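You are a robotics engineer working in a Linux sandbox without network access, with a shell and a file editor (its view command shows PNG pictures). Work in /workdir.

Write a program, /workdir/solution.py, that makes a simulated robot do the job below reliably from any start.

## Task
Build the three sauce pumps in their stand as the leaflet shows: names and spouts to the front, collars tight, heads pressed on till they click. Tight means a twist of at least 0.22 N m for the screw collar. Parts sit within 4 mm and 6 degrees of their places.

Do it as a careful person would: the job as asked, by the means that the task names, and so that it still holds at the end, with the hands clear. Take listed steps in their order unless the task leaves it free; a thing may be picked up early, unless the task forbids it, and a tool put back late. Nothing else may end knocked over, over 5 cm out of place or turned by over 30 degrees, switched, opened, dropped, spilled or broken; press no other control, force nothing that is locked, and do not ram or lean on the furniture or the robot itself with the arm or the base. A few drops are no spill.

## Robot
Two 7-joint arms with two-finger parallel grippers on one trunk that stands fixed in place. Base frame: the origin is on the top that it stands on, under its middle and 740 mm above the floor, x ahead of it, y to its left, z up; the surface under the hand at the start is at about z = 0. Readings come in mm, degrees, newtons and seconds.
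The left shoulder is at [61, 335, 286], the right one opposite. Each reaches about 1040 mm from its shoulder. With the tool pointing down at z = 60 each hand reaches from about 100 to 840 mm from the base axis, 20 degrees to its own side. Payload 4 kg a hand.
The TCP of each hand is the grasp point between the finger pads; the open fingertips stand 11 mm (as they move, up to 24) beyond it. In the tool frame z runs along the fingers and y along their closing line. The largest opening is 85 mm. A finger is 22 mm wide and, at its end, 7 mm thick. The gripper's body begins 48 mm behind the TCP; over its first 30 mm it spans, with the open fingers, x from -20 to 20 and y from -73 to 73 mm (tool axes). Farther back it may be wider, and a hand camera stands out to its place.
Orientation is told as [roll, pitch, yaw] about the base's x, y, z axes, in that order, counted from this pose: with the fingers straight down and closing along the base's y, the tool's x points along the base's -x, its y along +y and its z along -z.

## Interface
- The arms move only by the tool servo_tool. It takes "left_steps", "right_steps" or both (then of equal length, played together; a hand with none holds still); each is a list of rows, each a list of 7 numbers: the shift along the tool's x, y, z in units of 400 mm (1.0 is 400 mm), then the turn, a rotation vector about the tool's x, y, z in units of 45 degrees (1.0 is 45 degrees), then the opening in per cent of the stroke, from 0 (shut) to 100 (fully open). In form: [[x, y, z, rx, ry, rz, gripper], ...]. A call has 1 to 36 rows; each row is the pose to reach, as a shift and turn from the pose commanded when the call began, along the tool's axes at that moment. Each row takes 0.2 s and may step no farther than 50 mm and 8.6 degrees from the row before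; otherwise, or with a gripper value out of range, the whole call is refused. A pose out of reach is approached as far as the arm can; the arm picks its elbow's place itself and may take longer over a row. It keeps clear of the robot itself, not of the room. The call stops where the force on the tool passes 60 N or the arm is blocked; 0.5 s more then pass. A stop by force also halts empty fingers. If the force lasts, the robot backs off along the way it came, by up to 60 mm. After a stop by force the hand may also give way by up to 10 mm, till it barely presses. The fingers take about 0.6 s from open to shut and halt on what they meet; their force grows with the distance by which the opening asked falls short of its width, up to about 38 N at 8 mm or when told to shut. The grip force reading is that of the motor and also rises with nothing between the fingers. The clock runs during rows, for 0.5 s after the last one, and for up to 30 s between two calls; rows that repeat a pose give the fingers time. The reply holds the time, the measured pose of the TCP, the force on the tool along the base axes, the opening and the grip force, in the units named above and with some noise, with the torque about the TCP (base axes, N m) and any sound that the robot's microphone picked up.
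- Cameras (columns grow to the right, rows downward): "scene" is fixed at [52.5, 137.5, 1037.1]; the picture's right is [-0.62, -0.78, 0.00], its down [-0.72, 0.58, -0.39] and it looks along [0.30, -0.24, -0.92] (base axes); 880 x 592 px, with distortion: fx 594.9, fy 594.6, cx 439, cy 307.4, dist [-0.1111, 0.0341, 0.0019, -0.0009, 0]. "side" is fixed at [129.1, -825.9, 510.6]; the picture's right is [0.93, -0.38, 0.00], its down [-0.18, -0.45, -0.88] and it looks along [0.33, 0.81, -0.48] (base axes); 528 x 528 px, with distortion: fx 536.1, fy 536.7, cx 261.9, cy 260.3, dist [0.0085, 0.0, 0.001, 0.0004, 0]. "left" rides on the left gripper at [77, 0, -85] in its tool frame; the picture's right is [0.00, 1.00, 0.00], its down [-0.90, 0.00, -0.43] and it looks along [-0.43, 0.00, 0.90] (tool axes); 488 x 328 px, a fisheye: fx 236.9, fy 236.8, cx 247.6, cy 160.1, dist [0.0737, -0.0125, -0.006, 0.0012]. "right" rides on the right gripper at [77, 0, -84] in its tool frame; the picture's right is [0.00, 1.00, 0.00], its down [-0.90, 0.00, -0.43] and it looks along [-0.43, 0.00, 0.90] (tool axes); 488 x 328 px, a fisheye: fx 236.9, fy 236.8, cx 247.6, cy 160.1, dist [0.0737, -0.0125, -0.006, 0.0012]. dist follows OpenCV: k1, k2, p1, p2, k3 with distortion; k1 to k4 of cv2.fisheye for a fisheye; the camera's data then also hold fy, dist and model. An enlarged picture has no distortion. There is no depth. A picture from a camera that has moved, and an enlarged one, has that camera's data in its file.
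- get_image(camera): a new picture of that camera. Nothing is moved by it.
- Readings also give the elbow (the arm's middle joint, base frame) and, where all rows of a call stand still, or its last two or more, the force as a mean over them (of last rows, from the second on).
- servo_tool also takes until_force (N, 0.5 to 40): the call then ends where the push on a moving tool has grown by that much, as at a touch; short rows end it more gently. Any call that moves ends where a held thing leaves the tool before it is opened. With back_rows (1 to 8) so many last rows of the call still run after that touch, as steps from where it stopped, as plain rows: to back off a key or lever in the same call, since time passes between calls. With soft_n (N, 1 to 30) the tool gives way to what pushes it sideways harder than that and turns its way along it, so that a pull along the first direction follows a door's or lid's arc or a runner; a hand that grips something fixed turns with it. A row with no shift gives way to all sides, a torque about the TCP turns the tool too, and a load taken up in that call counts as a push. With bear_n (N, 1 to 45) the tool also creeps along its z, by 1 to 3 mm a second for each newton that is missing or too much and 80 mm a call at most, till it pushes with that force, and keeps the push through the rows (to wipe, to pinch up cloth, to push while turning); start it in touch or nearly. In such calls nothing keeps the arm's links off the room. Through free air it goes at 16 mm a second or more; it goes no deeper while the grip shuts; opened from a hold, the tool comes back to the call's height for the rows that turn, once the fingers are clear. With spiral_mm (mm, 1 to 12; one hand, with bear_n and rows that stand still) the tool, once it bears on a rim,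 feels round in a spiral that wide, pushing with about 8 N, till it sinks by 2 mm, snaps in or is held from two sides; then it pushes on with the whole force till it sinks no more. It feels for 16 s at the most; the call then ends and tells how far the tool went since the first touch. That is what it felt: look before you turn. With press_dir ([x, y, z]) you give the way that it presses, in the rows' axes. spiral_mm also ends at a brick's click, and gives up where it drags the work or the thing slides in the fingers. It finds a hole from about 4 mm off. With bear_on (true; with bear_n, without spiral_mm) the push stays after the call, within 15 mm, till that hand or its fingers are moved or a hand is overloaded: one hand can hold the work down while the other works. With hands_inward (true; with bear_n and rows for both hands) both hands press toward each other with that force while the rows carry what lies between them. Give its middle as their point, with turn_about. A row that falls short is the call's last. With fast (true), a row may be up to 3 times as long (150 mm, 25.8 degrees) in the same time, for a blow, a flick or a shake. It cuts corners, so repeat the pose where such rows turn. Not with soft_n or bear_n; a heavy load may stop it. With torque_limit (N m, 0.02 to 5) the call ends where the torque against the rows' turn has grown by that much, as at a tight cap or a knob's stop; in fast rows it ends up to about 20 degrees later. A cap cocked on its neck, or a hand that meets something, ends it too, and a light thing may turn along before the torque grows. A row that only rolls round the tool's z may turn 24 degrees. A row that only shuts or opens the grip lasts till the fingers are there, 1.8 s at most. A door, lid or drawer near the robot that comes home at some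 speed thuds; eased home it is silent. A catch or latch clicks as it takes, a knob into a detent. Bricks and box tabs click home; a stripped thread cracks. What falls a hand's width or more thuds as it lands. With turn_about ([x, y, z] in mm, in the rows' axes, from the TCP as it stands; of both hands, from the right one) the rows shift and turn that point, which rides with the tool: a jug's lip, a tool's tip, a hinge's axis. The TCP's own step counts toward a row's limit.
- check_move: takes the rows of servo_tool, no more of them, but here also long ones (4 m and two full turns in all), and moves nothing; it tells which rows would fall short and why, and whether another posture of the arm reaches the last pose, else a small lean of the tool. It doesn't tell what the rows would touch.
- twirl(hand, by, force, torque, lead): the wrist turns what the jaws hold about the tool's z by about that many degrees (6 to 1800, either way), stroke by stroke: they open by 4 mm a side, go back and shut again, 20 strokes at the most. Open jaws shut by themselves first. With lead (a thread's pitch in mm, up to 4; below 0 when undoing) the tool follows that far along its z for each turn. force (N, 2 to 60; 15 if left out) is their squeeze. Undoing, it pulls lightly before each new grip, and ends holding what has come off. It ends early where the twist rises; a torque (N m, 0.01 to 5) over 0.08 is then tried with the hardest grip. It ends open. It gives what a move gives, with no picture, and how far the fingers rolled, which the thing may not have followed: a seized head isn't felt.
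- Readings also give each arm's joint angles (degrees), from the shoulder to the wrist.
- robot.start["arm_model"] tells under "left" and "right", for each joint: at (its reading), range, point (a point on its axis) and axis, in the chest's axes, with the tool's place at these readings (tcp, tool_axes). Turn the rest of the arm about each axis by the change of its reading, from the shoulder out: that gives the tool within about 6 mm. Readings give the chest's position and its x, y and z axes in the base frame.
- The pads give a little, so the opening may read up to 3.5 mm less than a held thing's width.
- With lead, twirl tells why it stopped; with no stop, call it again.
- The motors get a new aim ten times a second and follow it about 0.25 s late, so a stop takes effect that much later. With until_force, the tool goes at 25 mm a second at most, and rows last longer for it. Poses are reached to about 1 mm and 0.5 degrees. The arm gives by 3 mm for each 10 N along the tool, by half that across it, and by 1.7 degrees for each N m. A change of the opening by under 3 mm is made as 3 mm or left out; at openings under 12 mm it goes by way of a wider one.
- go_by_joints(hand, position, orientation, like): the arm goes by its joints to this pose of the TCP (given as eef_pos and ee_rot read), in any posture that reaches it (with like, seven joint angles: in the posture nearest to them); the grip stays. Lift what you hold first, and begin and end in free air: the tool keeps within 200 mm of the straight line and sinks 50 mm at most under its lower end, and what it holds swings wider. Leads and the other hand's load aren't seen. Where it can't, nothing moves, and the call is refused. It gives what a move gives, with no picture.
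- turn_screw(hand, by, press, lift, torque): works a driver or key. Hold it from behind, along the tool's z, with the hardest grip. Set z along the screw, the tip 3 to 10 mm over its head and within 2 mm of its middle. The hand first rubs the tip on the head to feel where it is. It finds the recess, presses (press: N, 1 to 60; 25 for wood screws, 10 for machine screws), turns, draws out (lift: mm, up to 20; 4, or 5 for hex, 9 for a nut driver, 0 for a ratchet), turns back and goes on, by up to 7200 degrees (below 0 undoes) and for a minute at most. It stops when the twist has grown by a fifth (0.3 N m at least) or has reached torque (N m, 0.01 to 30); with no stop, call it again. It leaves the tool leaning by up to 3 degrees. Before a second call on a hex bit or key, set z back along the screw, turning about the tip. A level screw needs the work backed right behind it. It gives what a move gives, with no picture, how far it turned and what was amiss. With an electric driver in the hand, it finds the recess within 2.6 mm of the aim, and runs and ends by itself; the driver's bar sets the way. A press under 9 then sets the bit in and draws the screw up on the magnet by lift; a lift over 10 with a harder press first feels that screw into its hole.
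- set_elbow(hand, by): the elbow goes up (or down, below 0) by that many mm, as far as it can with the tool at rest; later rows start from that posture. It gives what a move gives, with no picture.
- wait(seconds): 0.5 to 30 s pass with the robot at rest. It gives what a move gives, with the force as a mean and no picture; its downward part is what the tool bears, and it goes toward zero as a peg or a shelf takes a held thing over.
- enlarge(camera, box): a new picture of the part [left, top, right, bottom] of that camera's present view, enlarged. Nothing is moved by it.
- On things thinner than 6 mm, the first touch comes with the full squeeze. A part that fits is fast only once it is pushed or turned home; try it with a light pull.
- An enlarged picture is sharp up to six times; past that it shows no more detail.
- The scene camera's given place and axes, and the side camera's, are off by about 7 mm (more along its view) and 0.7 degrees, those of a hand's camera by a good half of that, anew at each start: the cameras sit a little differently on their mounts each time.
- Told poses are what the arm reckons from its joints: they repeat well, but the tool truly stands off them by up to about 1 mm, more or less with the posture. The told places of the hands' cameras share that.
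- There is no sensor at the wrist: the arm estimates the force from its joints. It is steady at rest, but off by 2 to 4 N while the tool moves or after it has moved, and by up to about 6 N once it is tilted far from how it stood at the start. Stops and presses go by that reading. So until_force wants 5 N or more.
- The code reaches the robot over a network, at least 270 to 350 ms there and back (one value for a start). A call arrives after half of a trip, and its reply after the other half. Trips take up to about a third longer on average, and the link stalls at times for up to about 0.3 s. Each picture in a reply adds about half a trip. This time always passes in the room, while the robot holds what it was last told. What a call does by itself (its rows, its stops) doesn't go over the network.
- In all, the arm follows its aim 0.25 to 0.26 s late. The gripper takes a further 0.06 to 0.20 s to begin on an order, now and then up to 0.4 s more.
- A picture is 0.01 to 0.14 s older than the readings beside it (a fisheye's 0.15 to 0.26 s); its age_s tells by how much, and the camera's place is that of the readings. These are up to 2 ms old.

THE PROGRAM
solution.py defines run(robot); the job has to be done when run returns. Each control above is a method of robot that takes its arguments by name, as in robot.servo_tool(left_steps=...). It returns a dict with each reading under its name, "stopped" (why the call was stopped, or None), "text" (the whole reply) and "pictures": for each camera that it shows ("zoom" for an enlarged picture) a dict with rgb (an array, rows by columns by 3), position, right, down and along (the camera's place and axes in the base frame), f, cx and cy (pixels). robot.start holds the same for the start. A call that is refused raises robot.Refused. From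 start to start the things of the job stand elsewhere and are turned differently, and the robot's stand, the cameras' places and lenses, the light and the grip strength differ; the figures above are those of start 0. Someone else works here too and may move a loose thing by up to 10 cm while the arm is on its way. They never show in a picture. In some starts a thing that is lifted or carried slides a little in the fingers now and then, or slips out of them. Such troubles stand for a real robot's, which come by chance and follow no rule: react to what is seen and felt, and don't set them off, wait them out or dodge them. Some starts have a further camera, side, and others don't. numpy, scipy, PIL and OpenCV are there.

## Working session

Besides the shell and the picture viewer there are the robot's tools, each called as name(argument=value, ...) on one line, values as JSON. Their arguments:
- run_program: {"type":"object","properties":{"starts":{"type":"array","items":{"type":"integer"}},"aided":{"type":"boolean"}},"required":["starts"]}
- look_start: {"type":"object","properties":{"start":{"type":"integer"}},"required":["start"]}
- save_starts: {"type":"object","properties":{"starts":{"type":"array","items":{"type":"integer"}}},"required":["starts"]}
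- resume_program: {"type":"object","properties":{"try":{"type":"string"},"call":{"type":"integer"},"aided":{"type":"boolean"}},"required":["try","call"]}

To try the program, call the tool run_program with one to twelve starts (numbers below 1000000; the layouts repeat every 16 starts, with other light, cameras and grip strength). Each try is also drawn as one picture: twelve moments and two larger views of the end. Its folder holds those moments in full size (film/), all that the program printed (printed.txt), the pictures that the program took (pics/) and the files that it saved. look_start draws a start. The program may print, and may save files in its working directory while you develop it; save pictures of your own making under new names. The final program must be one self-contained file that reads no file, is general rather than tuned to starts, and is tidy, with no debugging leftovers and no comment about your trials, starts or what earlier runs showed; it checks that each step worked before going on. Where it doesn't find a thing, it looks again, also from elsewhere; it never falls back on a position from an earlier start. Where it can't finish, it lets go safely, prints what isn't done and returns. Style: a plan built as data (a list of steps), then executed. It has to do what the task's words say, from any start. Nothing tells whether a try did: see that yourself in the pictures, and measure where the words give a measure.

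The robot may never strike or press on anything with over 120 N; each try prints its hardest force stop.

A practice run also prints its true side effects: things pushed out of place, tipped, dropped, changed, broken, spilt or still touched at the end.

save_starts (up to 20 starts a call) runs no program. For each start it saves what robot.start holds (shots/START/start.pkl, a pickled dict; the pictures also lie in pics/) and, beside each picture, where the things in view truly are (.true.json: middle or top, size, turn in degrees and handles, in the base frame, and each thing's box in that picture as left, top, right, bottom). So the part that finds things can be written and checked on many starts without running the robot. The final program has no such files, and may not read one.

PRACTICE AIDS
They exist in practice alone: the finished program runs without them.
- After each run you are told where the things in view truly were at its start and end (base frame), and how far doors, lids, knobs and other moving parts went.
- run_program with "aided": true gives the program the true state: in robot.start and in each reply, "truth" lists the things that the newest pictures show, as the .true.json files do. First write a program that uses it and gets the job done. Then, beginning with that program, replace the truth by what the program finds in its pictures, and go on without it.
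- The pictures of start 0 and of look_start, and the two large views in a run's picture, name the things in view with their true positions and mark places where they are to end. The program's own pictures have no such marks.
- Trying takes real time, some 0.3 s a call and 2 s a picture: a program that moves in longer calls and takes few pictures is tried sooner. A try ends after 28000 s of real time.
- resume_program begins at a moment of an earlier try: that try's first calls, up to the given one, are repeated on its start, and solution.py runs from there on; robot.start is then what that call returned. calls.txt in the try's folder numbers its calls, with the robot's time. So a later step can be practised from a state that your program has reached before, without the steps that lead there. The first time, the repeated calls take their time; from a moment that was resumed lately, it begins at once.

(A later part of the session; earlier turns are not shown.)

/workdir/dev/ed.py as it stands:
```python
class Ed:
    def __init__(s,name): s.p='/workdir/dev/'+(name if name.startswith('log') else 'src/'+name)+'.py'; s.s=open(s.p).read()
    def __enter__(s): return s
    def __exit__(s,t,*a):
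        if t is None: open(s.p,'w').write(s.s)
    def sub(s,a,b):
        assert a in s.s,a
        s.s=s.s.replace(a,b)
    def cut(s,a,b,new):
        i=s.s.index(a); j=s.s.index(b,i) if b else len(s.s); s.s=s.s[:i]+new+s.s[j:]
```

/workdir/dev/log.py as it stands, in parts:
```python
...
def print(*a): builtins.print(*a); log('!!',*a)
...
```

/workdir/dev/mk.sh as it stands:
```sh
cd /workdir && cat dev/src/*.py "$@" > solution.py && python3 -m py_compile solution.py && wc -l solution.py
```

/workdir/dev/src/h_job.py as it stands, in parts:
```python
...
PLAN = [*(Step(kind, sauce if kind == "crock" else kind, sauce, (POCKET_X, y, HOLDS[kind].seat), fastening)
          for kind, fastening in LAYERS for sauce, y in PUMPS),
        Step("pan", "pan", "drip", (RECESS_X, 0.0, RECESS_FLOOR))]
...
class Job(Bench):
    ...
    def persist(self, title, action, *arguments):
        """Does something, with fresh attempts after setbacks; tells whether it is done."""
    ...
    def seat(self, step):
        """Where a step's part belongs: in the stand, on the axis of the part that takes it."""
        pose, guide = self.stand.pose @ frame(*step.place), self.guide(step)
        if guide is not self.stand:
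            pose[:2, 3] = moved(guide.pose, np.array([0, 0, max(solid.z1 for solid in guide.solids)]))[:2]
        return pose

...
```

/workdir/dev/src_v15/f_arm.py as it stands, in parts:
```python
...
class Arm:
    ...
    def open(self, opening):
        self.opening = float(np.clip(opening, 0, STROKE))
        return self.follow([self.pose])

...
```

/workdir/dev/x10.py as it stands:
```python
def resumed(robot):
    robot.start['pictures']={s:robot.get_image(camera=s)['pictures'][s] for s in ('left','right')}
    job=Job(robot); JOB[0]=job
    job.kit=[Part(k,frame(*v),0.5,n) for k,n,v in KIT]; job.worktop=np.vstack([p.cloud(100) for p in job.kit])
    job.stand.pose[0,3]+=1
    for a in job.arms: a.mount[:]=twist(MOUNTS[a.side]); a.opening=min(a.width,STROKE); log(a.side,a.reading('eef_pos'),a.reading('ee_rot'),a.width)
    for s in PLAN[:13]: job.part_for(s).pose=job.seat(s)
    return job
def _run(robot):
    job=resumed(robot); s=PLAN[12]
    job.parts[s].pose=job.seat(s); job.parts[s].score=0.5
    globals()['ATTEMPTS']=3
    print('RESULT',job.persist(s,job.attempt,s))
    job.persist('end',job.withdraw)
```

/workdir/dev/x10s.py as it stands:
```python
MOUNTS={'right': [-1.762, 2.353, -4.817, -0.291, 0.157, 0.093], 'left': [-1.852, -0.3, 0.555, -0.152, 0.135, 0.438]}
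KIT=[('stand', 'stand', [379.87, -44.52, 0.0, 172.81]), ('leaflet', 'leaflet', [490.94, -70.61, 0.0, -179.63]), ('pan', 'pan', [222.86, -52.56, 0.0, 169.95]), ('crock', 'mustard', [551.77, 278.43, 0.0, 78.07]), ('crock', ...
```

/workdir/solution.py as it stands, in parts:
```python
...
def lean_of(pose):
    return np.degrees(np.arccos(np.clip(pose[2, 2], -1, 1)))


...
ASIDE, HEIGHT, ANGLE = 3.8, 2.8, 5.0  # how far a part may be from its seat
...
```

```bash
cd /workdir && grep -n "misfit\[2\] > 3\|head.pose = raised\|lean_of(self.parts\[step\].pose)" dev/src/h_job.py && cat /tmp/t127_1.txt | tail -1 && python3 - <<'EOF'
s=open('/workdir/dev/x10.py').read()
i=s.index('def _run')
s=s[:i]+'''def _run(robot):
    job=resumed(robot); s=PLAN[12]
    job.parts[s].pose=job.seat(s); job.parts[s].score=0.5
    globals()['ATTEMPTS']=3
    print('RESULT',job.persist(s,job.attempt,s))
    job.persist('end',job.withdraw)
'''
open('/workdir/dev/x10.py','w').write(s)
EOF
sh dev/mk.sh dev/log.py dev/x10s.py dev/x10.py
```

```text
373:        straight = lean_of(self.parts[step].pose) < 10 if step.kind == "head" else angle < ANGLE
686:        head.pose = raised(seat, (head.pose - seat)[2, 3])
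721:            if step.kind == "head" and misfit[2] > 3:
728:        if height > HEIGHT or lean_of(self.parts[step].pose) > 10:
15 ['carry(l0 w26 c16)', '|', 'head l0 c19', 'head l0 c24', 'head l0 c22'] []
2100 solution.py
```

resume_program(try="046_start164", call=508, aided=true)

```text
start 164: the program ran to its end; ended at 1298 s after 63 calls; force stops 0; side effects: none; picture: runs/049_start164/film.png
truly, at the start (base frame, mm): pump stand middle [380.0, -45.0, 13.0], turned -97.0 degrees; steak crock middle [437.0, 248.0, 39.0], turned 113.0 degrees; pump barrel middle [148.0, -401.0, 45.0], turned 137.0 degrees; pump plunger middle [285.0, -328.0, 30.0], turned -86.0 degrees; chili crock middle [122.0, -71.0, 39.0], turned -173.0 degrees; pump barrel middle [438.0, -429.0, 47.0], turned 10.0 degrees; pump plunger middle [350.0, -323.0, 30.0], turned -86.0 degrees; mustard crock middle [552.0, 278.0, 39.0], turned 170.0 degrees; pump barrel middle [233.0, -387.0, 45.0], turned 71.0 degrees; pump plunger middle [416.0, -318.0, 30.0], turned -86.0 degrees; drip pan middle [222.0, -53.0, 9.0], turned -100.0 degrees; screw collar middle [411.0, 163.0, 9.0], turned -107.0 degrees; pump head middle [186.0, -220.0, 11.0], turned -81.0 degrees; screw collar middle [115.0, 47.0, 9.0], turned -165.0 degrees; pump head middle [295.0, -258.0, 11.0], turned -94.0 degrees; screw collar middle [297.0, 202.0, 9.0], turned -122.0 degrees
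truly, at the end (base frame, mm): pump stand middle [380.0, -45.0, 13.0], turned -97.0 degrees; steak crock middle [417.0, 38.0, 47.0], turned -97.0 degrees; pump barrel middle [396.0, -137.0, 63.0], turned 70.0 degrees; pump plunger middle [396.0, -137.0, 114.0], turned -52.0 degrees; chili crock middle [406.0, -49.0, 47.0], turned -96.0 degrees; pump barrel middle [406.0, -49.0, 63.0], turned -40.0 degrees; pump plunger middle [407.0, -49.0, 113.0], turned 38.0 degrees; mustard crock middle [396.0, -136.0, 47.0], turned -96.0 degrees; pump barrel middle [417.0, 38.0, 63.0], turned 64.0 degrees; pump plunger middle [417.0, 38.0, 113.0], turned 55.0 degrees; drip pan middle [222.0, -53.0, 9.0], turned -100.0 degrees; screw collar middle [417.0, 38.0, 84.0], turned -153.0 degrees; pump head middle [186.0, -220.0, 11.0], turned -81.0 degrees; screw collar middle [396.0, -136.0, 84.0], turned 74.0 degrees; pump head middle [295.0, -258.0, 11.0], turned -94.0 degrees; screw collar middle [406.0, -49.0, 84.0], turned 146.0 degrees
steak head: it stays 5 mm from home
RESULT True
```

```bash
cd /workdir && cp dev/solution_v15.py solution.py; cat runs/049_start164/log.txt | cut -c1-190 | sed -n 12,100p
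```

```text
   #8 l push/press servo 1  t 1220 [418.2  38.7 180.9] [ 0.1 -0.3 22.9] F [-0.6  3.6 12. ] w 0.0 q [ 24  30 -24  94  14  59 106] 
   #9 l push/press servo 1  t 1221 [418.1  39.1 180.8] [-0.1 -0.4 22.9] F [-1.   2.6 15.4] w 0.0 q [ 23  30 -24  94  14  59 106] 
   #10 l push/press servo 1  t 1222 [418.2  38.9 180.7] [-0.2 -0.4 22.9] F [-1.8  2.8 20.8] w 0.0 q [ 23  30 -24  94  14  58 106] 
   #11 l push/press servo 1  t 1223 [417.9  38.8 180.6] [-0.3 -0.4 22.9] F [-1.2  3.4 24.6] w 0.0 q [ 23  30 -24  94  14  58 106] 
   #12 l push/press servo 1  t 1224 [417.9  38.9 180.5] [-0.4 -0.4 22.9] F [-1.6  3.  28.1] w 0.0 q [ 23  30 -24  95  14  58 106] 
   #13 l push/press servo 1  t 1225 [418.1  38.8 180.4] [-0.5 -0.4 22.9] F [-2.3  4.  33.5] w 0.0 q [ 23  30 -24  95  14  58 106] 
   #14 l push/press servo 1  t 1226 [417.8  38.8 180.4] [-0.8 -0.5 22.8] F [-1.9  3.6 37.3] w 0.0 q [ 23  30 -24  95  14  57 106] 
   #15 l push/press servo 1  t 1228 [418.   39.  180.2] [-1.  -0.5 22.8] F [-2.4  3.2 42.1] w 0.0 q [ 23  29 -24  95  14  57 106] 
   #16 l push/press servo 1  t 1229 [417.7  38.9 180.1] [-1.1 -0.5 22.8] F [-2.3  3.4 45.5] w 0.0 q [ 23  29 -24  95  14  57 106] 
   #17 l push/press servo 1  t 1230 [417.7  38.9 180.1] [-1.2 -0.5 22.8] F [-2.4  2.9 48.9] w 0.0 q [ 23  29 -24  96  14  57 106] 
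   #18 l push/press servo 1  t 1231 [416.8  38.7 180.1] [-1.5 -0.6 22.7] F [-2.6  2.2 53.7] w 0.0 q [ 23  29 -24  96  14  56 106] 
   #19 l push/press servo 1  t 1232 [417.   38.5 180. ] [-1.5 -0.5 22.7] F [-3.6  3.  57.5] w 0.0 q [ 23  29 -24  96  14  56 106] 
   #20 l push/press servo 5  t 1234 [417.   39.2 180.4] [ 0.1 -0.2 22.9] F [0.4 2.8 5.2] w 0.0 q [ 23  30 -24  94  14  59 106] 
  -> (np.float64(4.763647914983267), False)
   #21 l push servo 1  t 1235 [417.3  38.7 205. ] [ 0.  -0.2 22.8] F [ 0.7  0.5 -0.8] w 0.0 q [ 23  28 -25  92  13  63 106] 
   #22 l push servo 2  t 1236 [417.5  39.5 191. ] [ 0.1 -0.2 22.9] F [0.4 0.8 0.3] w 43.0 q [ 23  29 -24  93  14  60 106] 
   #23 picture 0 f 819
   #24 l push/peek servo 3  t 1239 [473.7  63.  210.7] [ 0.1  0.1 22.7] F [ 0.1  0.7 -0.2] w 43.0 q [ 18  32 -24  84  14  67 113] 
   #25 picture 1 f 743
  refit push 2 False head [418.   39.5 134.8] yaw 172.8 lean 0.0 sc 0.50 | true-est [ -99.2 -300.5 -134.3] dyaw 3 tilt 0 z [0.0, 21.0]
   #26 l push/true_up servo 22  t 1248 [396.4  35.3 185.3] [-15.6  42.1 165.4] F [-1.2  1.7  1.7] w 38.1 q [109  33  56 124  37  24 -86] 
   #27 l push/true_up set_e  {'by': 300} t 1250 [396.6  35.  185.5] [-15.6  42.1 165.4] F [-1.5  2.9  1.1] w 38.1 q [  95   27   35  123   56   33 -105] 
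   #28 l true_up/align servo 4 {'until_force': 8} t 1251 [396.7  36.  168. ] [-15.6  42.1 165.3] F [0.4 2.  1. ] w 38.1 q [  96   30   36  124   59   30 -109] 
   #29 l true_up/align servo 1 {'until_force': 8} t 1252 [396.5  34.8 165. ] [-15.6  42.  165.3] F [1.2 2.6 1.2] w 38.1 q [  96   30   36  124   59   30 -109] 
   #30 l true_up/align servo 1 {'until_force': 8} t 1254 [396.5  36.  163.1] [-15.6  42.  165.8] F [1.3 1.8 0.8] w 38.1 q [  96   31   36  124   58   30 -109] 
   #31 l true_up/align servo 1 {'until_force': 8} t 1255 [396.1  34.5 161.3] [-15.5  42.  165.4] F [1.  1.8 1. ] w 38.1 q [  96   31   36  124   59   29 -110] 
   #32 l true_up/align servo 1 {'until_force': 8} t 1256 [396.2  36.  159.4] [-16.2  42.  164.9] F [0.2 1.1 0.7] w 38.1 q [  96   31   36  124   59   29 -110] 
   #33 l true_up/lower servo 2 {'until_force': 7} t 1257 [396.6  35.3 155.2] [-15.3  42.1 165.5] F [0.  1.7 1.1] w 38.1 q [  96   32   37  125   60   28 -112] 
  -> 0.012870905727766058
   #34 l push/true_up servo 1  t 1258 [396.5  35.4 154.8] [-15.4  42.  166. ] F [-0.1  2.6  1.7] w 25.9 q [  96   32   36  124   59   28 -111] 
   #35 l push/true_up servo 6  t 1260 [418.5  38.9 163. ] [  0.2   0.  172.5] F [-0.6  0.8 -1.7] w 25.9 q [ 29  30 -14  96   8  55 -39] 
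   #36 l push/true_up servo 1  t 1262 [418.3  38.6 162.9] [  0.1   0.1 172.5] F [-0.3  0.9 -0.7] w 37.4 q [ 29  30 -14  96   9  55 -39] 
   #37 l push servo 3  t 1264 [417.9  40.3 190.7] [ -0.3  -0.2 173. ] F [0.4 1.1 1.2] w 37.4 q [ 29  28 -14  93   8  60 -39] 
   #38 picture 2 f 987
   #39 l push/peek servo 3  t 1266 [358.1  47.  211.5] [  0.2   0.1 172.6] F [-0.6  0.3  0.4] w 37.4 q [ 31  20 -16 101   6  59 -42] 
   #40 picture 3 f 851
  refit push 2 True head [418.   37.5 137. ] yaw 172.1 lean 1.4 sc 0.73 | true-est [ -98.9 -298.7 -135.9] dyaw 4 tilt 0 z [0.0, 21.0]
  setback it stays 5 mm from home
!! steak head: it stays 5 mm from home
   #41 l push servo 3  t 1269 [418.7  39.1 199.4] [  0.1  -0.2 172.6] F [-1.9  1.6  1.8] w 37.4 q [ 29  28 -14  92   7  61 -38] 
   #42 l push servo 1  t 1271 [418.7  39.2 200.2] [  0.2   0.  172.6] F [-1.5  0.9  1.7] w 0.0 q [ 29  27 -14  92   7  61 -38] 
   #43 l push/align servo 1 {'until_force': 8} t 1272 [417.8  39.8 195.8] [ -0.4  -0.1 173.1] F [-0.3  0.8  3. ] w 0.0 q [ 30  28 -14  93   8  61 -39] 
   #44 l push/align servo 1 {'until_force': 8} t 1273 [417.6  39.3 192.3] [  0.1  -0.1 172.6] F [0.3 0.8 4.2] w 0.0 q [ 29  28 -14  93   8  60 -38] 
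   #45 l push/lower servo 7 {'until_force': 7} t 1275 [418.5  38.7 180.3] [  0.1   0.  173.1] F [-1.   1.9  1.8] w 0.0 q [ 30  29 -14  94   8  58 -39] stopped in row 7 (left hand): the force
  -> 5.063647914983278
   #46 l push/press servo 1  t 1276 [418.1  39.1 180.3] [  0.3   0.2 173.1] F [-0.2  0.9  4. ] w 0.0 q [ 30  28 -14  95   8  58 -39] 
   #47 l push/press servo 1  t 1278 [418.1  39.1 180.2] [  0.3   0.3 173.1] F [-0.8  1.4  9.2] w 0.0 q [ 30  28 -14  95   8  57 -39] 
   #48 l push/press servo 1  t 1279 [418.2  39.  180.1] [  0.4   0.4 173.1] F [-1.2  2.  12.6] w 0.0 q [ 30  28 -14  95   8  57 -39] 
   #49 l push/press servo 1  t 1280 [418.6  38.8 179.6] [  0.4   0.4 173.1] F [-2.4  2.8 17.4] w 0.0 q [ 30  28 -14  95   8  57 -39] 
   #50 l push/press servo 1  t 1281 [418.4  39.1 179.2] [  0.5   0.6 173.1] F [-1.3  1.8 19.6] w 0.0 q [ 29  28 -14  95   8  57 -39] 
   #51 l push/press servo 1  t 1282 [418.4  39.1 178.6] [  0.6   0.7 173.1] F [-1.8  2.2 23.1] w 0.0 q [ 29  28 -14  95   8  56 -39] 
   #52 l push/press servo 1  t 1283 [418.   39.6 175.2] [  0.5   0.6 173.1] F [-1.6  1.9 22. ] w 0.0 q [ 30  29 -14  96   8  56 -39] 
         ['heard: snap']
   #53 l push/press servo 1  t 1284 [417.8  39.5 175.1] [  0.5   0.7 173.1] F [-1.2  2.4 25.2] w 0.0 q [ 30  28 -14  96   8  56 -39] 
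   #54 l push/press servo 1  t 1285 [418.1  39.1 175. ] [  0.5   0.8 173.1] F [-2.4  3.8 30.5] w 0.0 q [ 30  29 -14  96   8  56 -39] 
   #55 l push/press servo 3  t 1286 [417.   39.5 175.5] [  0.2   0.1 173.1] F [0.4 0.6 1.5] w 0.0 q [ 30  29 -14  95   8  57 -39] 
  -> (np.float64(-0.23635208501673333), True)
   #56 l push servo 1  t 1288 [417.5  39.6 200.1] [  0.2   0.1 173.1] F [-1.1  1.7  0.1] w 0.0 q [ 29  27 -14  93   7  61 -38] 
   #57 l check servo 2  t 1289 [417.9  39.4 190.8] [  0.1  -0.1 172.6] F [-1.   1.4  1.6] w 42.7 q [ 29  28 -14  93   7  60 -38] 
   #58 picture 4 f 1011
   #59 l check/peek servo 3  t 1292 [358.6  46.9 211.4] [ -0.2   0.3 173. ] F [2.7 1.8 0. ] w 42.7 q [ 32  20 -15 101   6  59 -43] 
   #60 picture 5 f 880
  refit check 2 True head [417.7  37.4 131.1] yaw 172.6 lean 0.7 sc 0.75 | true-est [ -98.8 -298.5 -130.3] dyaw 3 tilt 0 z [0.0, 21.0]
  misfit [2.2 1.1 0.7]
!! RESULT True
==== STEP end real 204
   #61 l park servo 18  t 1298 [373.2 611.3 319.6] [  0.1  -0.1 131.9] F [-0.5  1.9 -0.6] w 42.7 q [-43  16  -1  86   0  79  90] 
end real 209 cpu 9 mem 232
```

```bash
cd /workdir/dev && python3 - <<'EOF'
from ed import Ed
with Ed('h_job') as e:
    e.sub('if height > HEIGHT or lean_of(self.parts[step].pose) > 10:','if height > HEIGHT:')
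    e.sub('''        straight = lean_of(self.parts[step].pose) < 10 if step.kind == "head" else angle < ANGLE
''','''        straight = angle < ANGLE or step.kind == "head"  # a head is trued up where it sits
''')
EOF
cd .. && sh dev/mk.sh && awk 'length>120' solution.py | wc -l; python3 -m pyflakes solution.py 2>&1 | head; python3 - <<'EOF'
import re,ast,collections
s=open('/workdir/solution.py').read(); t=ast.parse(s)
names=[n.name for n in ast.walk(t) if isinstance(n,(ast.FunctionDef,ast.ClassDef))]+[x.id for n in t.body if isinstance(n,ast.Assign) for y in n.targets for x in ast.walk(y) if isinstance(x,ast.Name)]
c=collections.Counter(re.findall(r'\w+',s))
print('unused',[n for n in names if c[n]<2 and not n.startswith('__')])
print(re.findall(r'open\(["\'].*|pickle|truth|debug|TODO',s))
EOF
cp solution.py dev/solution_v16.py; rm -rf dev/src_v16; cp -r dev/src dev/src_v16; diff dev/solution_v15.py solution.py; df -h /workdir | tail -1
```

```text
2005 solution.py
0
python3.13: No module named pyflakes
unused ['run']
[]
1123a1124
> SLANT = 60.0  # how far the hand may lean from straight down
1136c1137,1138
<     sink in the fingers by sag, and a shift in them counts as seen if it exceeds blur.
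---
>     sink in the fingers by sag, and a shift in them counts as seen if it exceeds blur. At its seat
>     the hand leans by less than slant, or a push could swing the part between the pads.
1151a1154
>     slant: float = SLANT
1168c1171
<                  seat=130, entry=8, perch=7.3, snag=10.8, loose=10.8),
---
>                  seat=130, entry=8, perch=7.3, snag=10.8, loose=10.8, slant=30),
1203c1206
<         if depth > -6 and tool[2, 2] < -0.5 and abs(tool[2, 1]) < 0.5:
---
>         if depth > -6 and 180 - lean_of(tool) < SLANT and abs(tool[2, 1]) < 0.5:
1228c1231
<             tool = goal @ grasp
---
>             tool, slant = goal @ grasp, hold.slant if goal[2, 3] > hold.seat / 2 else SLANT
1230c1233
<             if key not in known and tool[2, 2] < -0.5:
---
>             if key not in known and 180 - lean_of(tool) < slant:
1293a1297,1299
> # How a head can hang on the top of its stem.
> COCKED = tuple(frame(z=7, pitch=pitch, roll=roll) for pitch in (15, 30, 45, 55) for roll in both_ways(0, 12))
> 
1626c1632
<         straight = lean_of(self.parts[step].pose) < 10 if step.kind == "head" else angle < ANGLE
---
>         straight = angle < ANGLE or step.kind == "head"  # a head is trued up where it sits
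1685c1691
<             if later[part] > 15 + self.outlook(part, part.pose, self.upright_places):
---
>             if later[part] > 10 + self.outlook(part, part.pose, self.upright_places):
1925a1932
>             self.settle(step)
1938c1945
<         head.pose = frame(*head.pose[:3, 3], yaw_of(seat))
---
>         head.pose = raised(seat, (head.pose - seat)[2, 3])
1953c1960
<         seen = self.refit(part, views, doubt=0) if step.kind == "head" else self.refit(part, views)
---
>         seen = self.refit_head(step, views) if step.kind == "head" else self.refit(part, views)
1958,1959c1965,1978
<     def check(self, step):
<         aside, height, angle = self.measure(step)
---
>     def refit_head(self, step, views):
>         """Corrects the pose of a head on its pump, where it may hang cocked; tells whether the views show it."""
>         head = self.parts[step]
>         if self.refit(head, views, doubt=0):
>             return True
>         found = best_fit(head, views, self.kit, [self.seat(step) @ pose for pose in COCKED],
>                          freedom=FREE, reaches=(6, 4, 2.5, 1.5, 1, 1))
>         if found.score > SEEN:
>             head.pose, head.score = found.pose, found.score
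>         return found.score > SEEN
> 
>     def settle(self, step):
>         """Measures a part, and trues up a head that sits askew on its pump; returns the misfit that is left."""
>         misfit = self.measure(step)
1961c1980
<             if step.kind == "head" and self.is_in(step) and height < HEIGHT and angle > 3:
---
>             if step.kind == "head" and misfit[2] > 3:
1963c1982,1986
<                 aside, height, angle = self.measure(step)
---
>                 misfit = self.measure(step)
>         return misfit
> 
>     def check(self, step):
>         aside, height, angle = self.settle(step)
/dev/vda        252G  6.1G   76G   8% /
```

run_program(starts=[173,174,175,176,177,178,179,180,181,182])

```text
start 173: the program ran to its end; ended at 1437 s after 618 calls; force stops 0; side effects: none; picture: runs/050_start173/film.png
truly, at the start (base frame, mm): pump stand middle [432.0, -211.0, 13.0], turned -92.0 degrees; steak crock middle [227.0, 171.0, 39.0], turned -98.0 degrees; pump barrel middle [241.0, -504.0, 45.0], turned 144.0 degrees; pump plunger middle [353.0, -455.0, 30.0], turned -102.0 degrees; chili crock middle [180.0, 45.0, 39.0], turned -127.0 degrees; pump barrel middle [555.0, -499.0, 45.0], turned -99.0 degrees; pump plunger middle [418.0, -469.0, 30.0], turned -102.0 degrees; mustard crock middle [550.0, 92.0, 39.0], turned 6.0 degrees; pump barrel middle [640.0, -524.0, 45.0], turned -11.0 degrees; pump plunger middle [482.0, -483.0, 30.0], turned -102.0 degrees; drip pan middle [187.0, -185.0, 9.0], turned -67.0 degrees; screw collar middle [447.0, 1.0, 9.0], turned -66.0 degrees; pump head middle [226.0, -352.0, 11.0], turned -101.0 degrees; screw collar middle [351.0, -15.0, 9.0], turned 164.0 degrees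; pump head middle [403.0, -395.0, 11.0], turned -104.0 degrees; screw collar middle [403.0, 116.0, 9.0], turned -125.0 degrees
truly, at the end (base frame, mm): pump stand middle [432.0, -211.0, 13.0], turned -92.0 degrees; steak crock middle [461.0, -124.0, 47.0], turned -92.0 degrees; pump barrel middle [457.0, -212.0, 63.0], turned 126.0 degrees; pump plunger middle [461.0, -123.0, 113.0], turned 28.0 degrees; chili crock middle [457.0, -212.0, 47.0], turned -92.0 degrees; pump barrel middle [461.0, -123.0, 63.0], turned -126.0 degrees; pump plunger middle [457.0, -212.0, 113.0], turned -47.0 degrees; mustard crock middle [454.0, -300.0, 47.0], turned -91.0 degrees; pump barrel middle [454.0, -300.0, 63.0], turned 123.0 degrees; pump plunger middle [454.0, -301.0, 113.0], turned -17.0 degrees; drip pan middle [392.0, -209.0, 15.0], turned -92.0 degrees; screw collar middle [457.0, -212.0, 84.0], turned 116.0 degrees; pump head middle [430.0, -300.0, 141.0], turned -92.0 degrees; screw collar middle [461.0, -124.0, 84.0], turned -72.0 degrees; pump head middle [438.0, -122.0, 141.0], turned -92.0 degrees; screw collar middle [454.0, -300.0, 84.0], turned 117.0 degrees
All three pumps are built.

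start 174: the program ran to its end; ended at 1434 s after 622 calls; force stops 0; side effects: none; picture: runs/050_start174/film.png
truly, at the start (base frame, mm): pump stand middle [394.0, -519.0, 13.0], turned -94.0 degrees; steak crock middle [604.0, -147.0, 39.0], turned 10.0 degrees; pump barrel middle [237.0, -868.0, 45.0], turned -32.0 degrees; pump plunger middle [385.0, -776.0, 30.0], turned -87.0 degrees; chili crock middle [234.0, -172.0, 39.0], turned -105.0 degrees; pump barrel middle [302.0, -817.0, 45.0], turned 92.0 degrees; pump plunger middle [451.0, -773.0, 30.0], turned -87.0 degrees; mustard crock middle [473.0, -263.0, 39.0], turned -56.0 degrees; pump barrel middle [213.0, -733.0, 45.0], turned 129.0 degrees; pump plunger middle [517.0, -769.0, 30.0], turned -87.0 degrees; drip pan middle [190.0, -526.0, 9.0], turned -119.0 degrees; screw collar middle [387.0, -225.0, 9.0], turned -94.0 degrees; pump head middle [307.0, -706.0, 11.0], turned -103.0 degrees; screw collar middle [297.0, -320.0, 9.0], turned -63.0 degrees; pump head middle [409.0, -695.0, 11.0], turned -88.0 degrees; screw collar middle [222.0, -309.0, 9.0], turned -104.0 degrees
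truly, at the end (base frame, mm): pump stand middle [394.0, -519.0, 13.0], turned -94.0 degrees; steak crock middle [425.0, -434.0, 47.0], turned -93.0 degrees; pump barrel middle [414.0, -609.0, 63.0], turned -110.0 degrees; pump plunger middle [425.0, -434.0, 113.0], turned -19.0 degrees; chili crock middle [419.0, -521.0, 47.0], turned -93.0 degrees; pump barrel middle [419.0, -522.0, 63.0], turned 87.0 degrees; pump plunger middle [419.0, -522.0, 113.0], turned -34.0 degrees; mustard crock middle [414.0, -609.0, 47.0], turned -93.0 degrees; pump barrel middle [425.0, -434.0, 63.0], turned 110.0 degrees; pump plunger middle [414.0, -608.0, 113.0], turned -169.0 degrees; drip pan middle [354.0, -518.0, 15.0], turned -94.0 degrees; screw collar middle [414.0, -609.0, 84.0], turned 28.0 degrees; pump head middle [395.0, -520.0, 141.0], turned -94.0 degrees; screw collar middle [425.0, -434.0, 84.0], turned 178.0 degrees; pump head middle [401.0, -433.0, 141.0], turned -94.0 degrees; screw collar middle [419.0, -521.0, 84.0], turned -43.0 degrees
All three pumps are built.

start 175: the program ran to its end; ended at 1432 s after 645 calls; force stops 0; side effects: none; picture: runs/050_start175/film.png
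truly, at the start (base frame, mm): pump stand middle [435.0, 35.0, 13.0], turned -97.0 degrees; steak crock middle [508.0, 300.0, 39.0], turned 38.0 degrees; pump barrel middle [284.0, -266.0, 45.0], turned -28.0 degrees; pump plunger middle [375.0, -266.0, 30.0], turned -98.0 degrees; chili crock middle [218.0, 96.0, 39.0], turned 72.0 degrees; pump barrel middle [595.0, -302.0, 45.0], turned -130.0 degrees; pump plunger middle [440.0, -275.0, 30.0], turned -98.0 degrees; mustard crock middle [206.0, 317.0, 39.0], turned -151.0 degrees; pump barrel middle [438.0, -404.0, 45.0], turned 160.0 degrees; pump plunger middle [506.0, -284.0, 30.0], turned -98.0 degrees; drip pan middle [202.0, -90.0, 9.0], turned -174.0 degrees; screw collar middle [410.0, 231.0, 9.0], turned -66.0 degrees; pump head middle [228.0, -157.0, 11.0], turned -87.0 degrees; screw collar middle [246.0, 193.0, 9.0], turned -75.0 degrees; pump head middle [388.0, -198.0, 11.0], turned -109.0 degrees; screw collar middle [331.0, 273.0, 9.0], turned -57.0 degrees
truly, at the end (base frame, mm): pump stand middle [435.0, 35.0, 13.0], turned -97.0 degrees; steak crock middle [472.0, 119.0, 47.0], turned -96.0 degrees; pump barrel middle [472.0, 119.0, 63.0], turned -65.0 degrees; pump plunger middle [472.0, 119.0, 113.0], turned 53.0 degrees; chili crock middle [461.0, 32.0, 47.0], turned -97.0 degrees; pump barrel middle [461.0, 32.0, 63.0], turned 150.0 degrees; pump plunger middle [461.0, 32.0, 113.0], turned 27.0 degrees; mustard crock middle [451.0, -56.0, 47.0], turned -96.0 degrees; pump barrel middle [451.0, -56.0, 63.0], turned 109.0 degrees; pump plunger middle [451.0, -56.0, 113.0], turned 37.0 degrees; drip pan middle [396.0, 40.0, 15.0], turned 83.0 degrees; screw collar middle [472.0,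 119.0, 84.0], turned -142.0 degrees; pump head middle [427.0, -53.0, 141.0], turned -98.0 degrees; screw collar middle [461.0, 32.0, 84.0], turned -52.0 degrees; pump head middle [448.0, 122.0, 141.0], turned -97.0 degrees; screw collar middle [451.0, -56.0, 84.0], turned -29.0 degrees
mustard crock: its name can't be made out where it stood
All three pumps are built.

start 176: the program ran to its end; ended at 1582 s after 670 calls; force stops 0; side effects: none; picture: runs/050_start176/film.png
truly, at the start (base frame, mm): pump stand middle [452.0, -25.0, 13.0], turned -90.0 degrees; steak crock middle [512.0, 288.0, 39.0], turned 87.0 degrees; pump barrel middle [637.0, -300.0, 45.0], turned 135.0 degrees; pump plunger middle [263.0, -255.0, 30.0], turned -103.0 degrees; chili crock middle [494.0, 170.0, 39.0], turned 82.0 degrees; pump barrel middle [214.0, -397.0, 45.0], turned -54.0 degrees; pump plunger middle [327.0, -270.0, 30.0], turned -103.0 degrees; mustard crock middle [424.0, 379.0, 39.0], turned -153.0 degrees; pump barrel middle [554.0, -322.0, 45.0], turned -178.0 degrees; pump plunger middle [391.0, -286.0, 30.0], turned -103.0 degrees; drip pan middle [180.0, -39.0, 9.0], turned -121.0 degrees; screw collar middle [394.0, 187.0, 9.0], turned 70.0 degrees; pump head middle [325.0, -140.0, 11.0], turned -86.0 degrees; screw collar middle [255.0, 160.0, 9.0], turned -68.0 degrees; pump head middle [401.0, -202.0, 11.0], turned -88.0 degrees; screw collar middle [308.0, 319.0, 9.0], turned -147.0 degrees
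truly, at the end (base frame, mm): pump stand middle [452.0, -25.0, 13.0], turned -90.0 degrees; steak crock middle [479.0, 62.0, 47.0], turned -90.0 degrees; pump barrel middle [479.0, -26.0, 63.0], turned 45.0 degrees; pump plunger middle [477.0, -114.0, 114.0], turned -121.0 degrees; chili crock middle [479.0, -26.0, 47.0], turned -90.0 degrees; pump barrel middle [478.0, -113.0, 63.0], turned -56.0 degrees; pump plunger middle [479.0, -26.0, 113.0], turned -47.0 degrees; mustard crock middle [478.0, -114.0, 47.0], turned -90.0 degrees; pump barrel middle [480.0, 62.0, 63.0], turned 137.0 degrees; pump plunger middle [480.0, 62.0, 113.0], turned 29.0 degrees; drip pan middle [414.0, -24.0, 15.0], turned 90.0 degrees; screw collar middle [479.0, 62.0, 84.0], turned -2.0 degrees; pump head middle [456.0, 63.0, 141.0], turned -92.0 degrees; screw collar middle [479.0, -26.0, 84.0], turned 131.0 degrees; pump head middle [455.0, -25.0, 141.0], turned -92.0 degrees; screw collar middle [478.0, -114.0, 84.0], turned 98.0 degrees
steak crock: its name can't be made out where it stood
chili crock: it is not where it was
All three pumps are built.

start 177: the program ran to its end; ended at 1403 s after 593 calls; force stops 0; side effects: none; picture: runs/050_start177/film.png
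truly, at the start (base frame, mm): pump stand middle [414.0, -355.0, 13.0], turned 90.0 degrees; steak crock middle [472.0, -163.0, 39.0], turned -30.0 degrees; pump barrel middle [201.0, -782.0, 45.0], turned 117.0 degrees; pump plunger middle [359.0, -695.0, 30.0], turned -90.0 degrees; chili crock middle [615.0, -105.0, 39.0], turned -2.0 degrees; pump barrel middle [560.0, -684.0, 45.0], turned -79.0 degrees; pump plunger middle [425.0, -695.0, 30.0], turned -90.0 degrees; mustard crock middle [480.0, -37.0, 39.0], turned 7.0 degrees; pump barrel middle [244.0, -626.0, 45.0], turned -131.0 degrees; pump plunger middle [491.0, -694.0, 30.0], turned -90.0 degrees; drip pan middle [145.0, -463.0, 9.0], turned -155.0 degrees; screw collar middle [384.0, -125.0, 9.0], turned -73.0 degrees; pump head middle [320.0, -555.0, 11.0], turned 164.0 degrees; screw collar middle [304.0, -247.0, 9.0], turned 88.0 degrees; pump head middle [399.0, -574.0, 11.0], turned -108.0 degrees; screw collar middle [228.0, -148.0, 9.0], turned -53.0 degrees
truly, at the end (base frame, mm): pump stand middle [414.0, -355.0, 13.0], turned 90.0 degrees; steak crock middle [388.0, -443.0, 47.0], turned 91.0 degrees; pump barrel middle [388.0, -267.0, 63.0], turned 76.0 degrees; pump plunger middle [388.0, -355.0, 113.0], turned 0.0 degrees; chili crock middle [388.0, -355.0, 47.0], turned 91.0 degrees; pump barrel middle [388.0, -355.0, 63.0], turned -167.0 degrees; pump plunger middle [388.0, -443.0, 113.0], turned -16.0 degrees; mustard crock middle [388.0, -267.0, 47.0], turned 91.0 degrees; pump barrel middle [388.0, -443.0, 63.0], turned -85.0 degrees; pump plunger middle [388.0, -267.0, 114.0], turned -166.0 degrees; drip pan middle [452.0, -355.0, 15.0], turned -90.0 degrees; screw collar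 middle [388.0, -355.0, 84.0], turned -157.0 degrees; pump head middle [412.0, -355.0, 141.0], turned 90.0 degrees; screw collar middle [388.0, -443.0, 84.0], turned 154.0 degrees; pump head middle [412.0, -443.0, 141.0], turned 90.0 degrees; screw collar middle [388.0, -267.0, 84.0], turned -138.0 degrees
All three pumps are built.

start 178: the program ran to its end; ended at 1585 s after 700 calls; force stops 0; side effects: none; picture: runs/050_start178/film.png
truly, at the start (base frame, mm): pump stand middle [454.0, -32.0, 13.0], turned -88.0 degrees; steak crock middle [382.0, 345.0, 39.0], turned 70.0 degrees; pump barrel middle [229.0, -153.0, 45.0], turned 167.0 degrees; pump plunger middle [367.0, -275.0, 30.0], turned -83.0 degrees; chili crock middle [313.0, 79.0, 39.0], turned -63.0 degrees; pump barrel middle [607.0, -299.0, 45.0], turned 168.0 degrees; pump plunger middle [433.0, -267.0, 30.0], turned -83.0 degrees; mustard crock middle [427.0, 177.0, 39.0], turned 149.0 degrees; pump barrel middle [604.0, -370.0, 45.0], turned -39.0 degrees; pump plunger middle [498.0, -258.0, 30.0], turned -83.0 degrees; drip pan middle [151.0, 41.0, 9.0], turned 94.0 degrees; screw collar middle [461.0, 267.0, 9.0], turned 96.0 degrees; pump head middle [311.0, -136.0, 11.0], turned -106.0 degrees; screw collar middle [323.0, 209.0, 9.0], turned 33.0 degrees; pump head middle [388.0, -203.0, 11.0], turned -97.0 degrees; screw collar middle [240.0, 249.0, 9.0], turned -84.0 degrees
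truly, at the end (base frame, mm): pump stand middle [454.0, -32.0, 13.0], turned -88.0 degrees; steak crock middle [476.0, 57.0, 47.0], turned -88.0 degrees; pump barrel middle [476.0, 57.0, 63.0], turned 111.0 degrees; pump plunger middle [483.0, -118.0, 113.0], turned 32.0 degrees; chili crock middle [479.0, -31.0, 47.0], turned -88.0 degrees; pump barrel middle [480.0, -31.0, 63.0], turned 80.0 degrees; pump plunger middle [480.0, -31.0, 113.0], turned -104.0 degrees; mustard crock middle [483.0, -119.0, 47.0], turned -88.0 degrees; pump barrel middle [482.0, -119.0, 63.0], turned -130.0 degrees; pump plunger middle [477.0, 56.0, 113.0], turned -13.0 degrees; drip pan middle [415.0, -33.0, 15.0], turned -88.0 degrees; screw collar middle [479.0, -31.0, 84.0], turned 11.0 degrees; pump head middle [453.0, 55.0, 141.0], turned -87.0 degrees; screw collar middle [476.0, 57.0, 84.0], turned 111.0 degrees; pump head middle [456.0, -32.0, 141.0], turned -89.0 degrees; screw collar middle [483.0, -119.0, 84.0], turned 162.0 degrees
steak crock: it is not where it was
All three pumps are built.

start 179: the program ran to its end; ended at 1440 s after 641 calls; force stops 0; side effects: none; picture: runs/050_start179/film.png
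truly, at the start (base frame, mm): pump stand middle [399.0, -124.0, 13.0], turned -90.0 degrees; steak crock middle [192.0, 3.0, 39.0], turned -95.0 degrees; pump barrel middle [252.0, -459.0, 45.0], turned 115.0 degrees; pump plunger middle [390.0, -360.0, 30.0], turned -89.0 degrees; chili crock middle [545.0, 230.0, 39.0], turned -72.0 degrees; pump barrel middle [563.0, -435.0, 45.0], turned -23.0 degrees; pump plunger middle [456.0, -358.0, 30.0], turned -89.0 degrees; mustard crock middle [173.0, 101.0, 39.0], turned -131.0 degrees; pump barrel middle [207.0, -384.0, 45.0], turned 9.0 degrees; pump plunger middle [522.0, -357.0, 30.0], turned -89.0 degrees; drip pan middle [151.0, -205.0, 9.0], turned 20.0 degrees; screw collar middle [434.0, 81.0, 9.0], turned -110.0 degrees; pump head middle [237.0, -304.0, 11.0], turned -106.0 degrees; screw collar middle [274.0, 4.0, 9.0], turned -74.0 degrees; pump head middle [388.0, -291.0, 11.0], turned -91.0 degrees; screw collar middle [422.0, 236.0, 9.0], turned -143.0 degrees
truly, at the end (base frame, mm): pump stand middle [399.0, -124.0, 13.0], turned -90.0 degrees; steak crock middle [425.0, -37.0, 47.0], turned -89.0 degrees; pump barrel middle [426.0, -213.0, 63.0], turned 133.0 degrees; pump plunger middle [425.0, -37.0, 113.0], turned -15.0 degrees; chili crock middle [426.0, -125.0, 47.0], turned -89.0 degrees; pump barrel middle [426.0, -124.0, 63.0], turned -116.0 degrees; pump plunger middle [426.0, -124.0, 113.0], turned -29.0 degrees; mustard crock middle [426.0, -212.0, 47.0], turned -89.0 degrees; pump barrel middle [425.0, -37.0, 63.0], turned -37.0 degrees; pump plunger middle [425.0, -213.0, 113.0], turned 15.0 degrees; drip pan middle [359.0, -126.0, 15.0], turned 90.0 degrees; screw collar middle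 [426.0, -125.0, 84.0], turned -151.0 degrees; pump head middle [401.0, -213.0, 141.0], turned -90.0 degrees; screw collar middle [425.0, -37.0, 84.0], turned 172.0 degrees; pump head middle [401.0, -37.0, 141.0], turned -90.0 degrees; screw collar middle [426.0, -212.0, 84.0], turned 117.0 degrees
All three pumps are built.

start 180: the program ran to its end; ended at 1613 s after 698 calls; force stops 0; side effects: none; picture: runs/050_start180/film.png
truly, at the start (base frame, mm): pump stand middle [380.0, -45.0, 13.0], turned -97.0 degrees; steak crock middle [437.0, 248.0, 39.0], turned 113.0 degrees; pump barrel middle [148.0, -401.0, 45.0], turned 137.0 degrees; pump plunger middle [285.0, -328.0, 30.0], turned -86.0 degrees; chili crock middle [122.0, -71.0, 39.0], turned -173.0 degrees; pump barrel middle [438.0, -429.0, 47.0], turned 10.0 degrees; pump plunger middle [350.0, -323.0, 30.0], turned -86.0 degrees; mustard crock middle [552.0, 278.0, 39.0], turned 170.0 degrees; pump barrel middle [233.0, -387.0, 45.0], turned 71.0 degrees; pump plunger middle [416.0, -318.0, 30.0], turned -86.0 degrees; drip pan middle [222.0, -53.0, 9.0], turned -100.0 degrees; screw collar middle [411.0, 163.0, 9.0], turned -107.0 degrees; pump head middle [186.0, -220.0, 11.0], turned -81.0 degrees; screw collar middle [115.0, 47.0, 9.0], turned -165.0 degrees; pump head middle [295.0, -258.0, 11.0], turned -94.0 degrees; screw collar middle [297.0, 202.0, 9.0], turned -122.0 degrees
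truly, at the end (base frame, mm): pump stand middle [380.0, -45.0, 13.0], turned -97.0 degrees; steak crock middle [418.0, 39.0, 47.0], turned -97.0 degrees; pump barrel middle [394.0, -135.0, 63.0], turned 69.0 degrees; pump plunger middle [394.0, -135.0, 113.0], turned -52.0 degrees; chili crock middle [406.0, -48.0, 47.0], turned -96.0 degrees; pump barrel middle [406.0, -48.0, 63.0], turned -40.0 degrees; pump plunger middle [406.0, -48.0, 113.0], turned 39.0 degrees; mustard crock middle [395.0, -135.0, 47.0], turned -97.0 degrees; pump barrel middle [418.0, 39.0, 63.0], turned 65.0 degrees; pump plunger middle [418.0, 39.0, 113.0], turned 53.0 degrees; drip pan middle [341.0, -41.0, 15.0], turned -97.0 degrees; screw collar middle [418.0, 39.0, 84.0], turned 176.0 degrees; pump head middle [370.0, -132.0, 141.0], turned -96.0 degrees; screw collar middle [395.0, -135.0, 84.0], turned 11.0 degrees; pump head middle [382.0, -45.0, 141.0], turned -97.0 degrees; screw collar middle [406.0, -48.0, 84.0], turned 146.0 degrees
moving a head aside: the fingers did not close on it
moving a head aside: it is not where it was
chili crock: its name can't be made out where it stood
chili barrel: it lies otherwise than it seemed
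All three pumps are built.

start 181: the program ran to its end; ended at 1775 s after 711 calls; force stops 0; side effects: none; picture: runs/050_start181/film.png
truly, at the start (base frame, mm): pump stand middle [448.0, 25.0, 13.0], turned -87.0 degrees; steak crock middle [235.0, 305.0, 39.0], turned 170.0 degrees; pump barrel middle [642.0, -322.0, 45.0], turned 108.0 degrees; pump plunger middle [336.0, -158.0, 30.0], turned -91.0 degrees; chili crock middle [492.0, 307.0, 39.0], turned 67.0 degrees; pump barrel middle [308.0, 26.0, 45.0], turned 59.0 degrees; pump plunger middle [402.0, -159.0, 30.0], turned -91.0 degrees; mustard crock middle [665.0, 267.0, 39.0], turned -140.0 degrees; pump barrel middle [528.0, -286.0, 45.0], turned -122.0 degrees; pump plunger middle [468.0, -160.0, 30.0], turned -91.0 degrees; drip pan middle [150.0, -4.0, 9.0], turned 88.0 degrees; screw collar middle [400.0, 338.0, 9.0], turned -69.0 degrees; pump head middle [219.0, -229.0, 11.0], turned -47.0 degrees; screw collar middle [260.0, 176.0, 9.0], turned -65.0 degrees; pump head middle [316.0, -88.0, 11.0], turned -62.0 degrees; screw collar middle [429.0, 227.0, 9.0], turned -91.0 degrees
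truly, at the end (base frame, mm): pump stand middle [448.0, 26.0, 13.0], turned -87.0 degrees; steak crock middle [470.0, 115.0, 47.0], turned -86.0 degrees; pump barrel middle [479.0, -61.0, 63.0], turned -84.0 degrees; pump plunger middle [479.0, -61.0, 113.0], turned 33.0 degrees; chili crock middle [475.0, 27.0, 47.0], turned -87.0 degrees; pump barrel middle [470.0, 115.0, 63.0], turned 118.0 degrees; pump plunger middle [474.0, 26.0, 113.0], turned -87.0 degrees; mustard crock middle [479.0, -61.0, 47.0], turned -87.0 degrees; pump barrel middle [474.0, 27.0, 63.0], turned -58.0 degrees; pump plunger middle [470.0, 115.0, 113.0], turned -31.0 degrees; drip pan middle [408.0, 22.0, 15.0], turned -87.0 degrees; screw collar middle [479.0, -61.0, 84.0], turned -76.0 degrees; pump head middle [455.0, -62.0, 141.0], turned -88.0 degrees; screw collar middle [475.0, 27.0, 84.0], turned -26.0 degrees; pump head middle [446.0, 114.0, 141.0], turned -88.0 degrees; screw collar middle [470.0, 115.0, 84.0], turned -50.0 degrees
mustard crock: its name can't be made out where it stood
mustard barrel: it slipped from the fingers
drip pan: it slipped from the fingers
All three pumps are built.

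start 182: the program ran to its end; ended at 1532 s after 646 calls; force stops 0; side effects: none; picture: runs/050_start182/film.png
truly, at the start (base frame, mm): pump stand middle [448.0, 30.0, 13.0], turned -92.0 degrees; steak crock middle [491.0, 289.0, 39.0], turned -29.0 degrees; pump barrel middle [287.0, -300.0, 45.0], turned -29.0 degrees; pump plunger middle [390.0, -270.0, 30.0], turned -92.0 degrees; chili crock middle [151.0, 79.0, 39.0], turned 88.0 degrees; pump barrel middle [669.0, -284.0, 45.0], turned -138.0 degrees; pump plunger middle [456.0, -273.0, 30.0], turned -92.0 degrees; mustard crock middle [194.0, 314.0, 39.0], turned 122.0 degrees; pump barrel middle [169.0, -363.0, 45.0], turned -33.0 degrees; pump plunger middle [522.0, -275.0, 30.0], turned -92.0 degrees; drip pan middle [268.0, 26.0, 9.0], turned -69.0 degrees; screw collar middle [378.0, 300.0, 9.0], turned -83.0 degrees; pump head middle [244.0, -169.0, 11.0], turned -100.0 degrees; screw collar middle [404.0, 214.0, 9.0], turned -78.0 degrees; pump head middle [380.0, -151.0, 11.0], turned -99.0 degrees; screw collar middle [293.0, 234.0, 9.0], turned -92.0 degrees
truly, at the end (base frame, mm): pump stand middle [448.0, 30.0, 13.0], turned -92.0 degrees; steak crock middle [476.0, 117.0, 47.0], turned -92.0 degrees; pump barrel middle [475.0, 116.0, 63.0], turned -25.0 degrees; pump plunger middle [473.0, 29.0, 113.0], turned -107.0 degrees; chili crock middle [473.0, 29.0, 47.0], turned -92.0 degrees; pump barrel middle [473.0, 29.0, 63.0], turned -68.0 degrees; pump plunger middle [475.0, 116.0, 113.0], turned 43.0 degrees; mustard crock middle [471.0, -59.0, 47.0], turned -91.0 degrees; pump barrel middle [472.0, -59.0, 63.0], turned -4.0 degrees; pump plunger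 middle [471.0, -59.0, 113.0], turned -171.0 degrees; drip pan middle [407.0, 30.0, 15.0], turned -92.0 degrees; screw collar middle [471.0, -59.0, 84.0], turned -175.0 degrees; pump head middle [447.0, -59.0, 141.0], turned -92.0 degrees; screw collar middle [476.0, 117.0, 84.0], turned -107.0 degrees; pump head middle [451.0, 117.0, 141.0], turned -92.0 degrees; screw collar middle [473.0, 29.0, 84.0], turned -177.0 degrees
steak collar: it stops 9 mm over its seat
mustard plunger: it slipped from the fingers
All three pumps are built.
```

```bash
cd /workdir && ls runs/050_start173 runs/050_start173/film | head -60; ls runs/050_start173/pics | tail -4; cat dev/mont.py; cat dev/t121.py | head -30
```

```text
runs/050_start173:
calls.txt
film
film.png
pics
printed.txt
solution.py

runs/050_start173/film:
00_0s.png
01_34s.png
02_75s.png
03_144s.png
04_240s.png
05_340s.png
06_428s.png
07_599s.png
08_873s.png
09_1144s.png
10_1274s.png
11_1437s.png
667_zoom.json
667_zoom.png
669_zoom.json
669_zoom.png
import sys, cv2, numpy as np
def mont(files,out,cols=2,w=None):
    ims=[cv2.imread(f) if isinstance(f,str) else f for f in files]
    if w: ims=[cv2.resize(i,(w,int(i.shape[0]*w/i.shape[1])),interpolation=cv2.INTER_AREA if w<i.shape[1] else cv2.INTER_CUBIC) for i in ims]
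    H=max(i.shape[0] for i in ims); W=max(i.shape[1] for i in ims)
    rows=(len(ims)+cols-1)//cols
    M=np.zeros((rows*H,cols*W,3),np.uint8)
    for k,i in enumerate(ims): M[k//cols*H:k//cols*H+i.shape[0],k%cols*W:k%cols*W+i.shape[1]]=i
    cv2.imwrite(out,M)
if __name__=='__main__':
    mont(sys.argv[4:],sys.argv[1],int(sys.argv[2]),int(sys.argv[3]) or None)
from off import *
import json,re
def zoom(run,n):
    f=f'/workdir/runs/{run}/pics/{n:03d}_zoom'
    p=json.load(open(f+'.json')); p['rgb']=cv2.imread(f+'.png')[:,:,::-1].copy(); return p
def nums(run): return sorted(int(re.findall(r'(\d+)_zoom',f)[0]) for f in glob.glob(f'/workdir/runs/{run}/pics/*_zoom.png'))
def crop(p,c,r,size=290):
    T=np.eye(4); T[:3]=np.array([p[k] for k in ('right','down','along','position')]).T
    l=moved(inv(T),np.array(c,float)); u=l[:2]/l[2]*p['f']+[p['cx'],p['cy']]; s=r/l[2]*p['f']
    if l[2]<20 or not(0<u[0]<p['rgb'].shape[1] and 0<u[1]<p['rgb'].shape[0]): return None
    k=size/2/s; M=np.array([[k,0,size/2-k*u[0]],[0,k,size/2-k*u[1]]])
    im=cv2.warpAffine(p['rgb'][:,:,::-1],M,(size,size),flags=cv2.INTER_CUBIC)
    return np.uint8(255*(im/255)**0.7)
if __name__=='__main__':
    ims=[]
    for n in nums('043_start156'):
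        if 44<n<135:
            im=crop(zoom('043_start156',n),[460,-300,10],70)
            if im is not None: cv2.putText(im,str(n),(3,14),0,0.5,(0,255,255),1); ims.append(im)
    print(len(ims)); mont(ims[-24:],'o.png',6)
```

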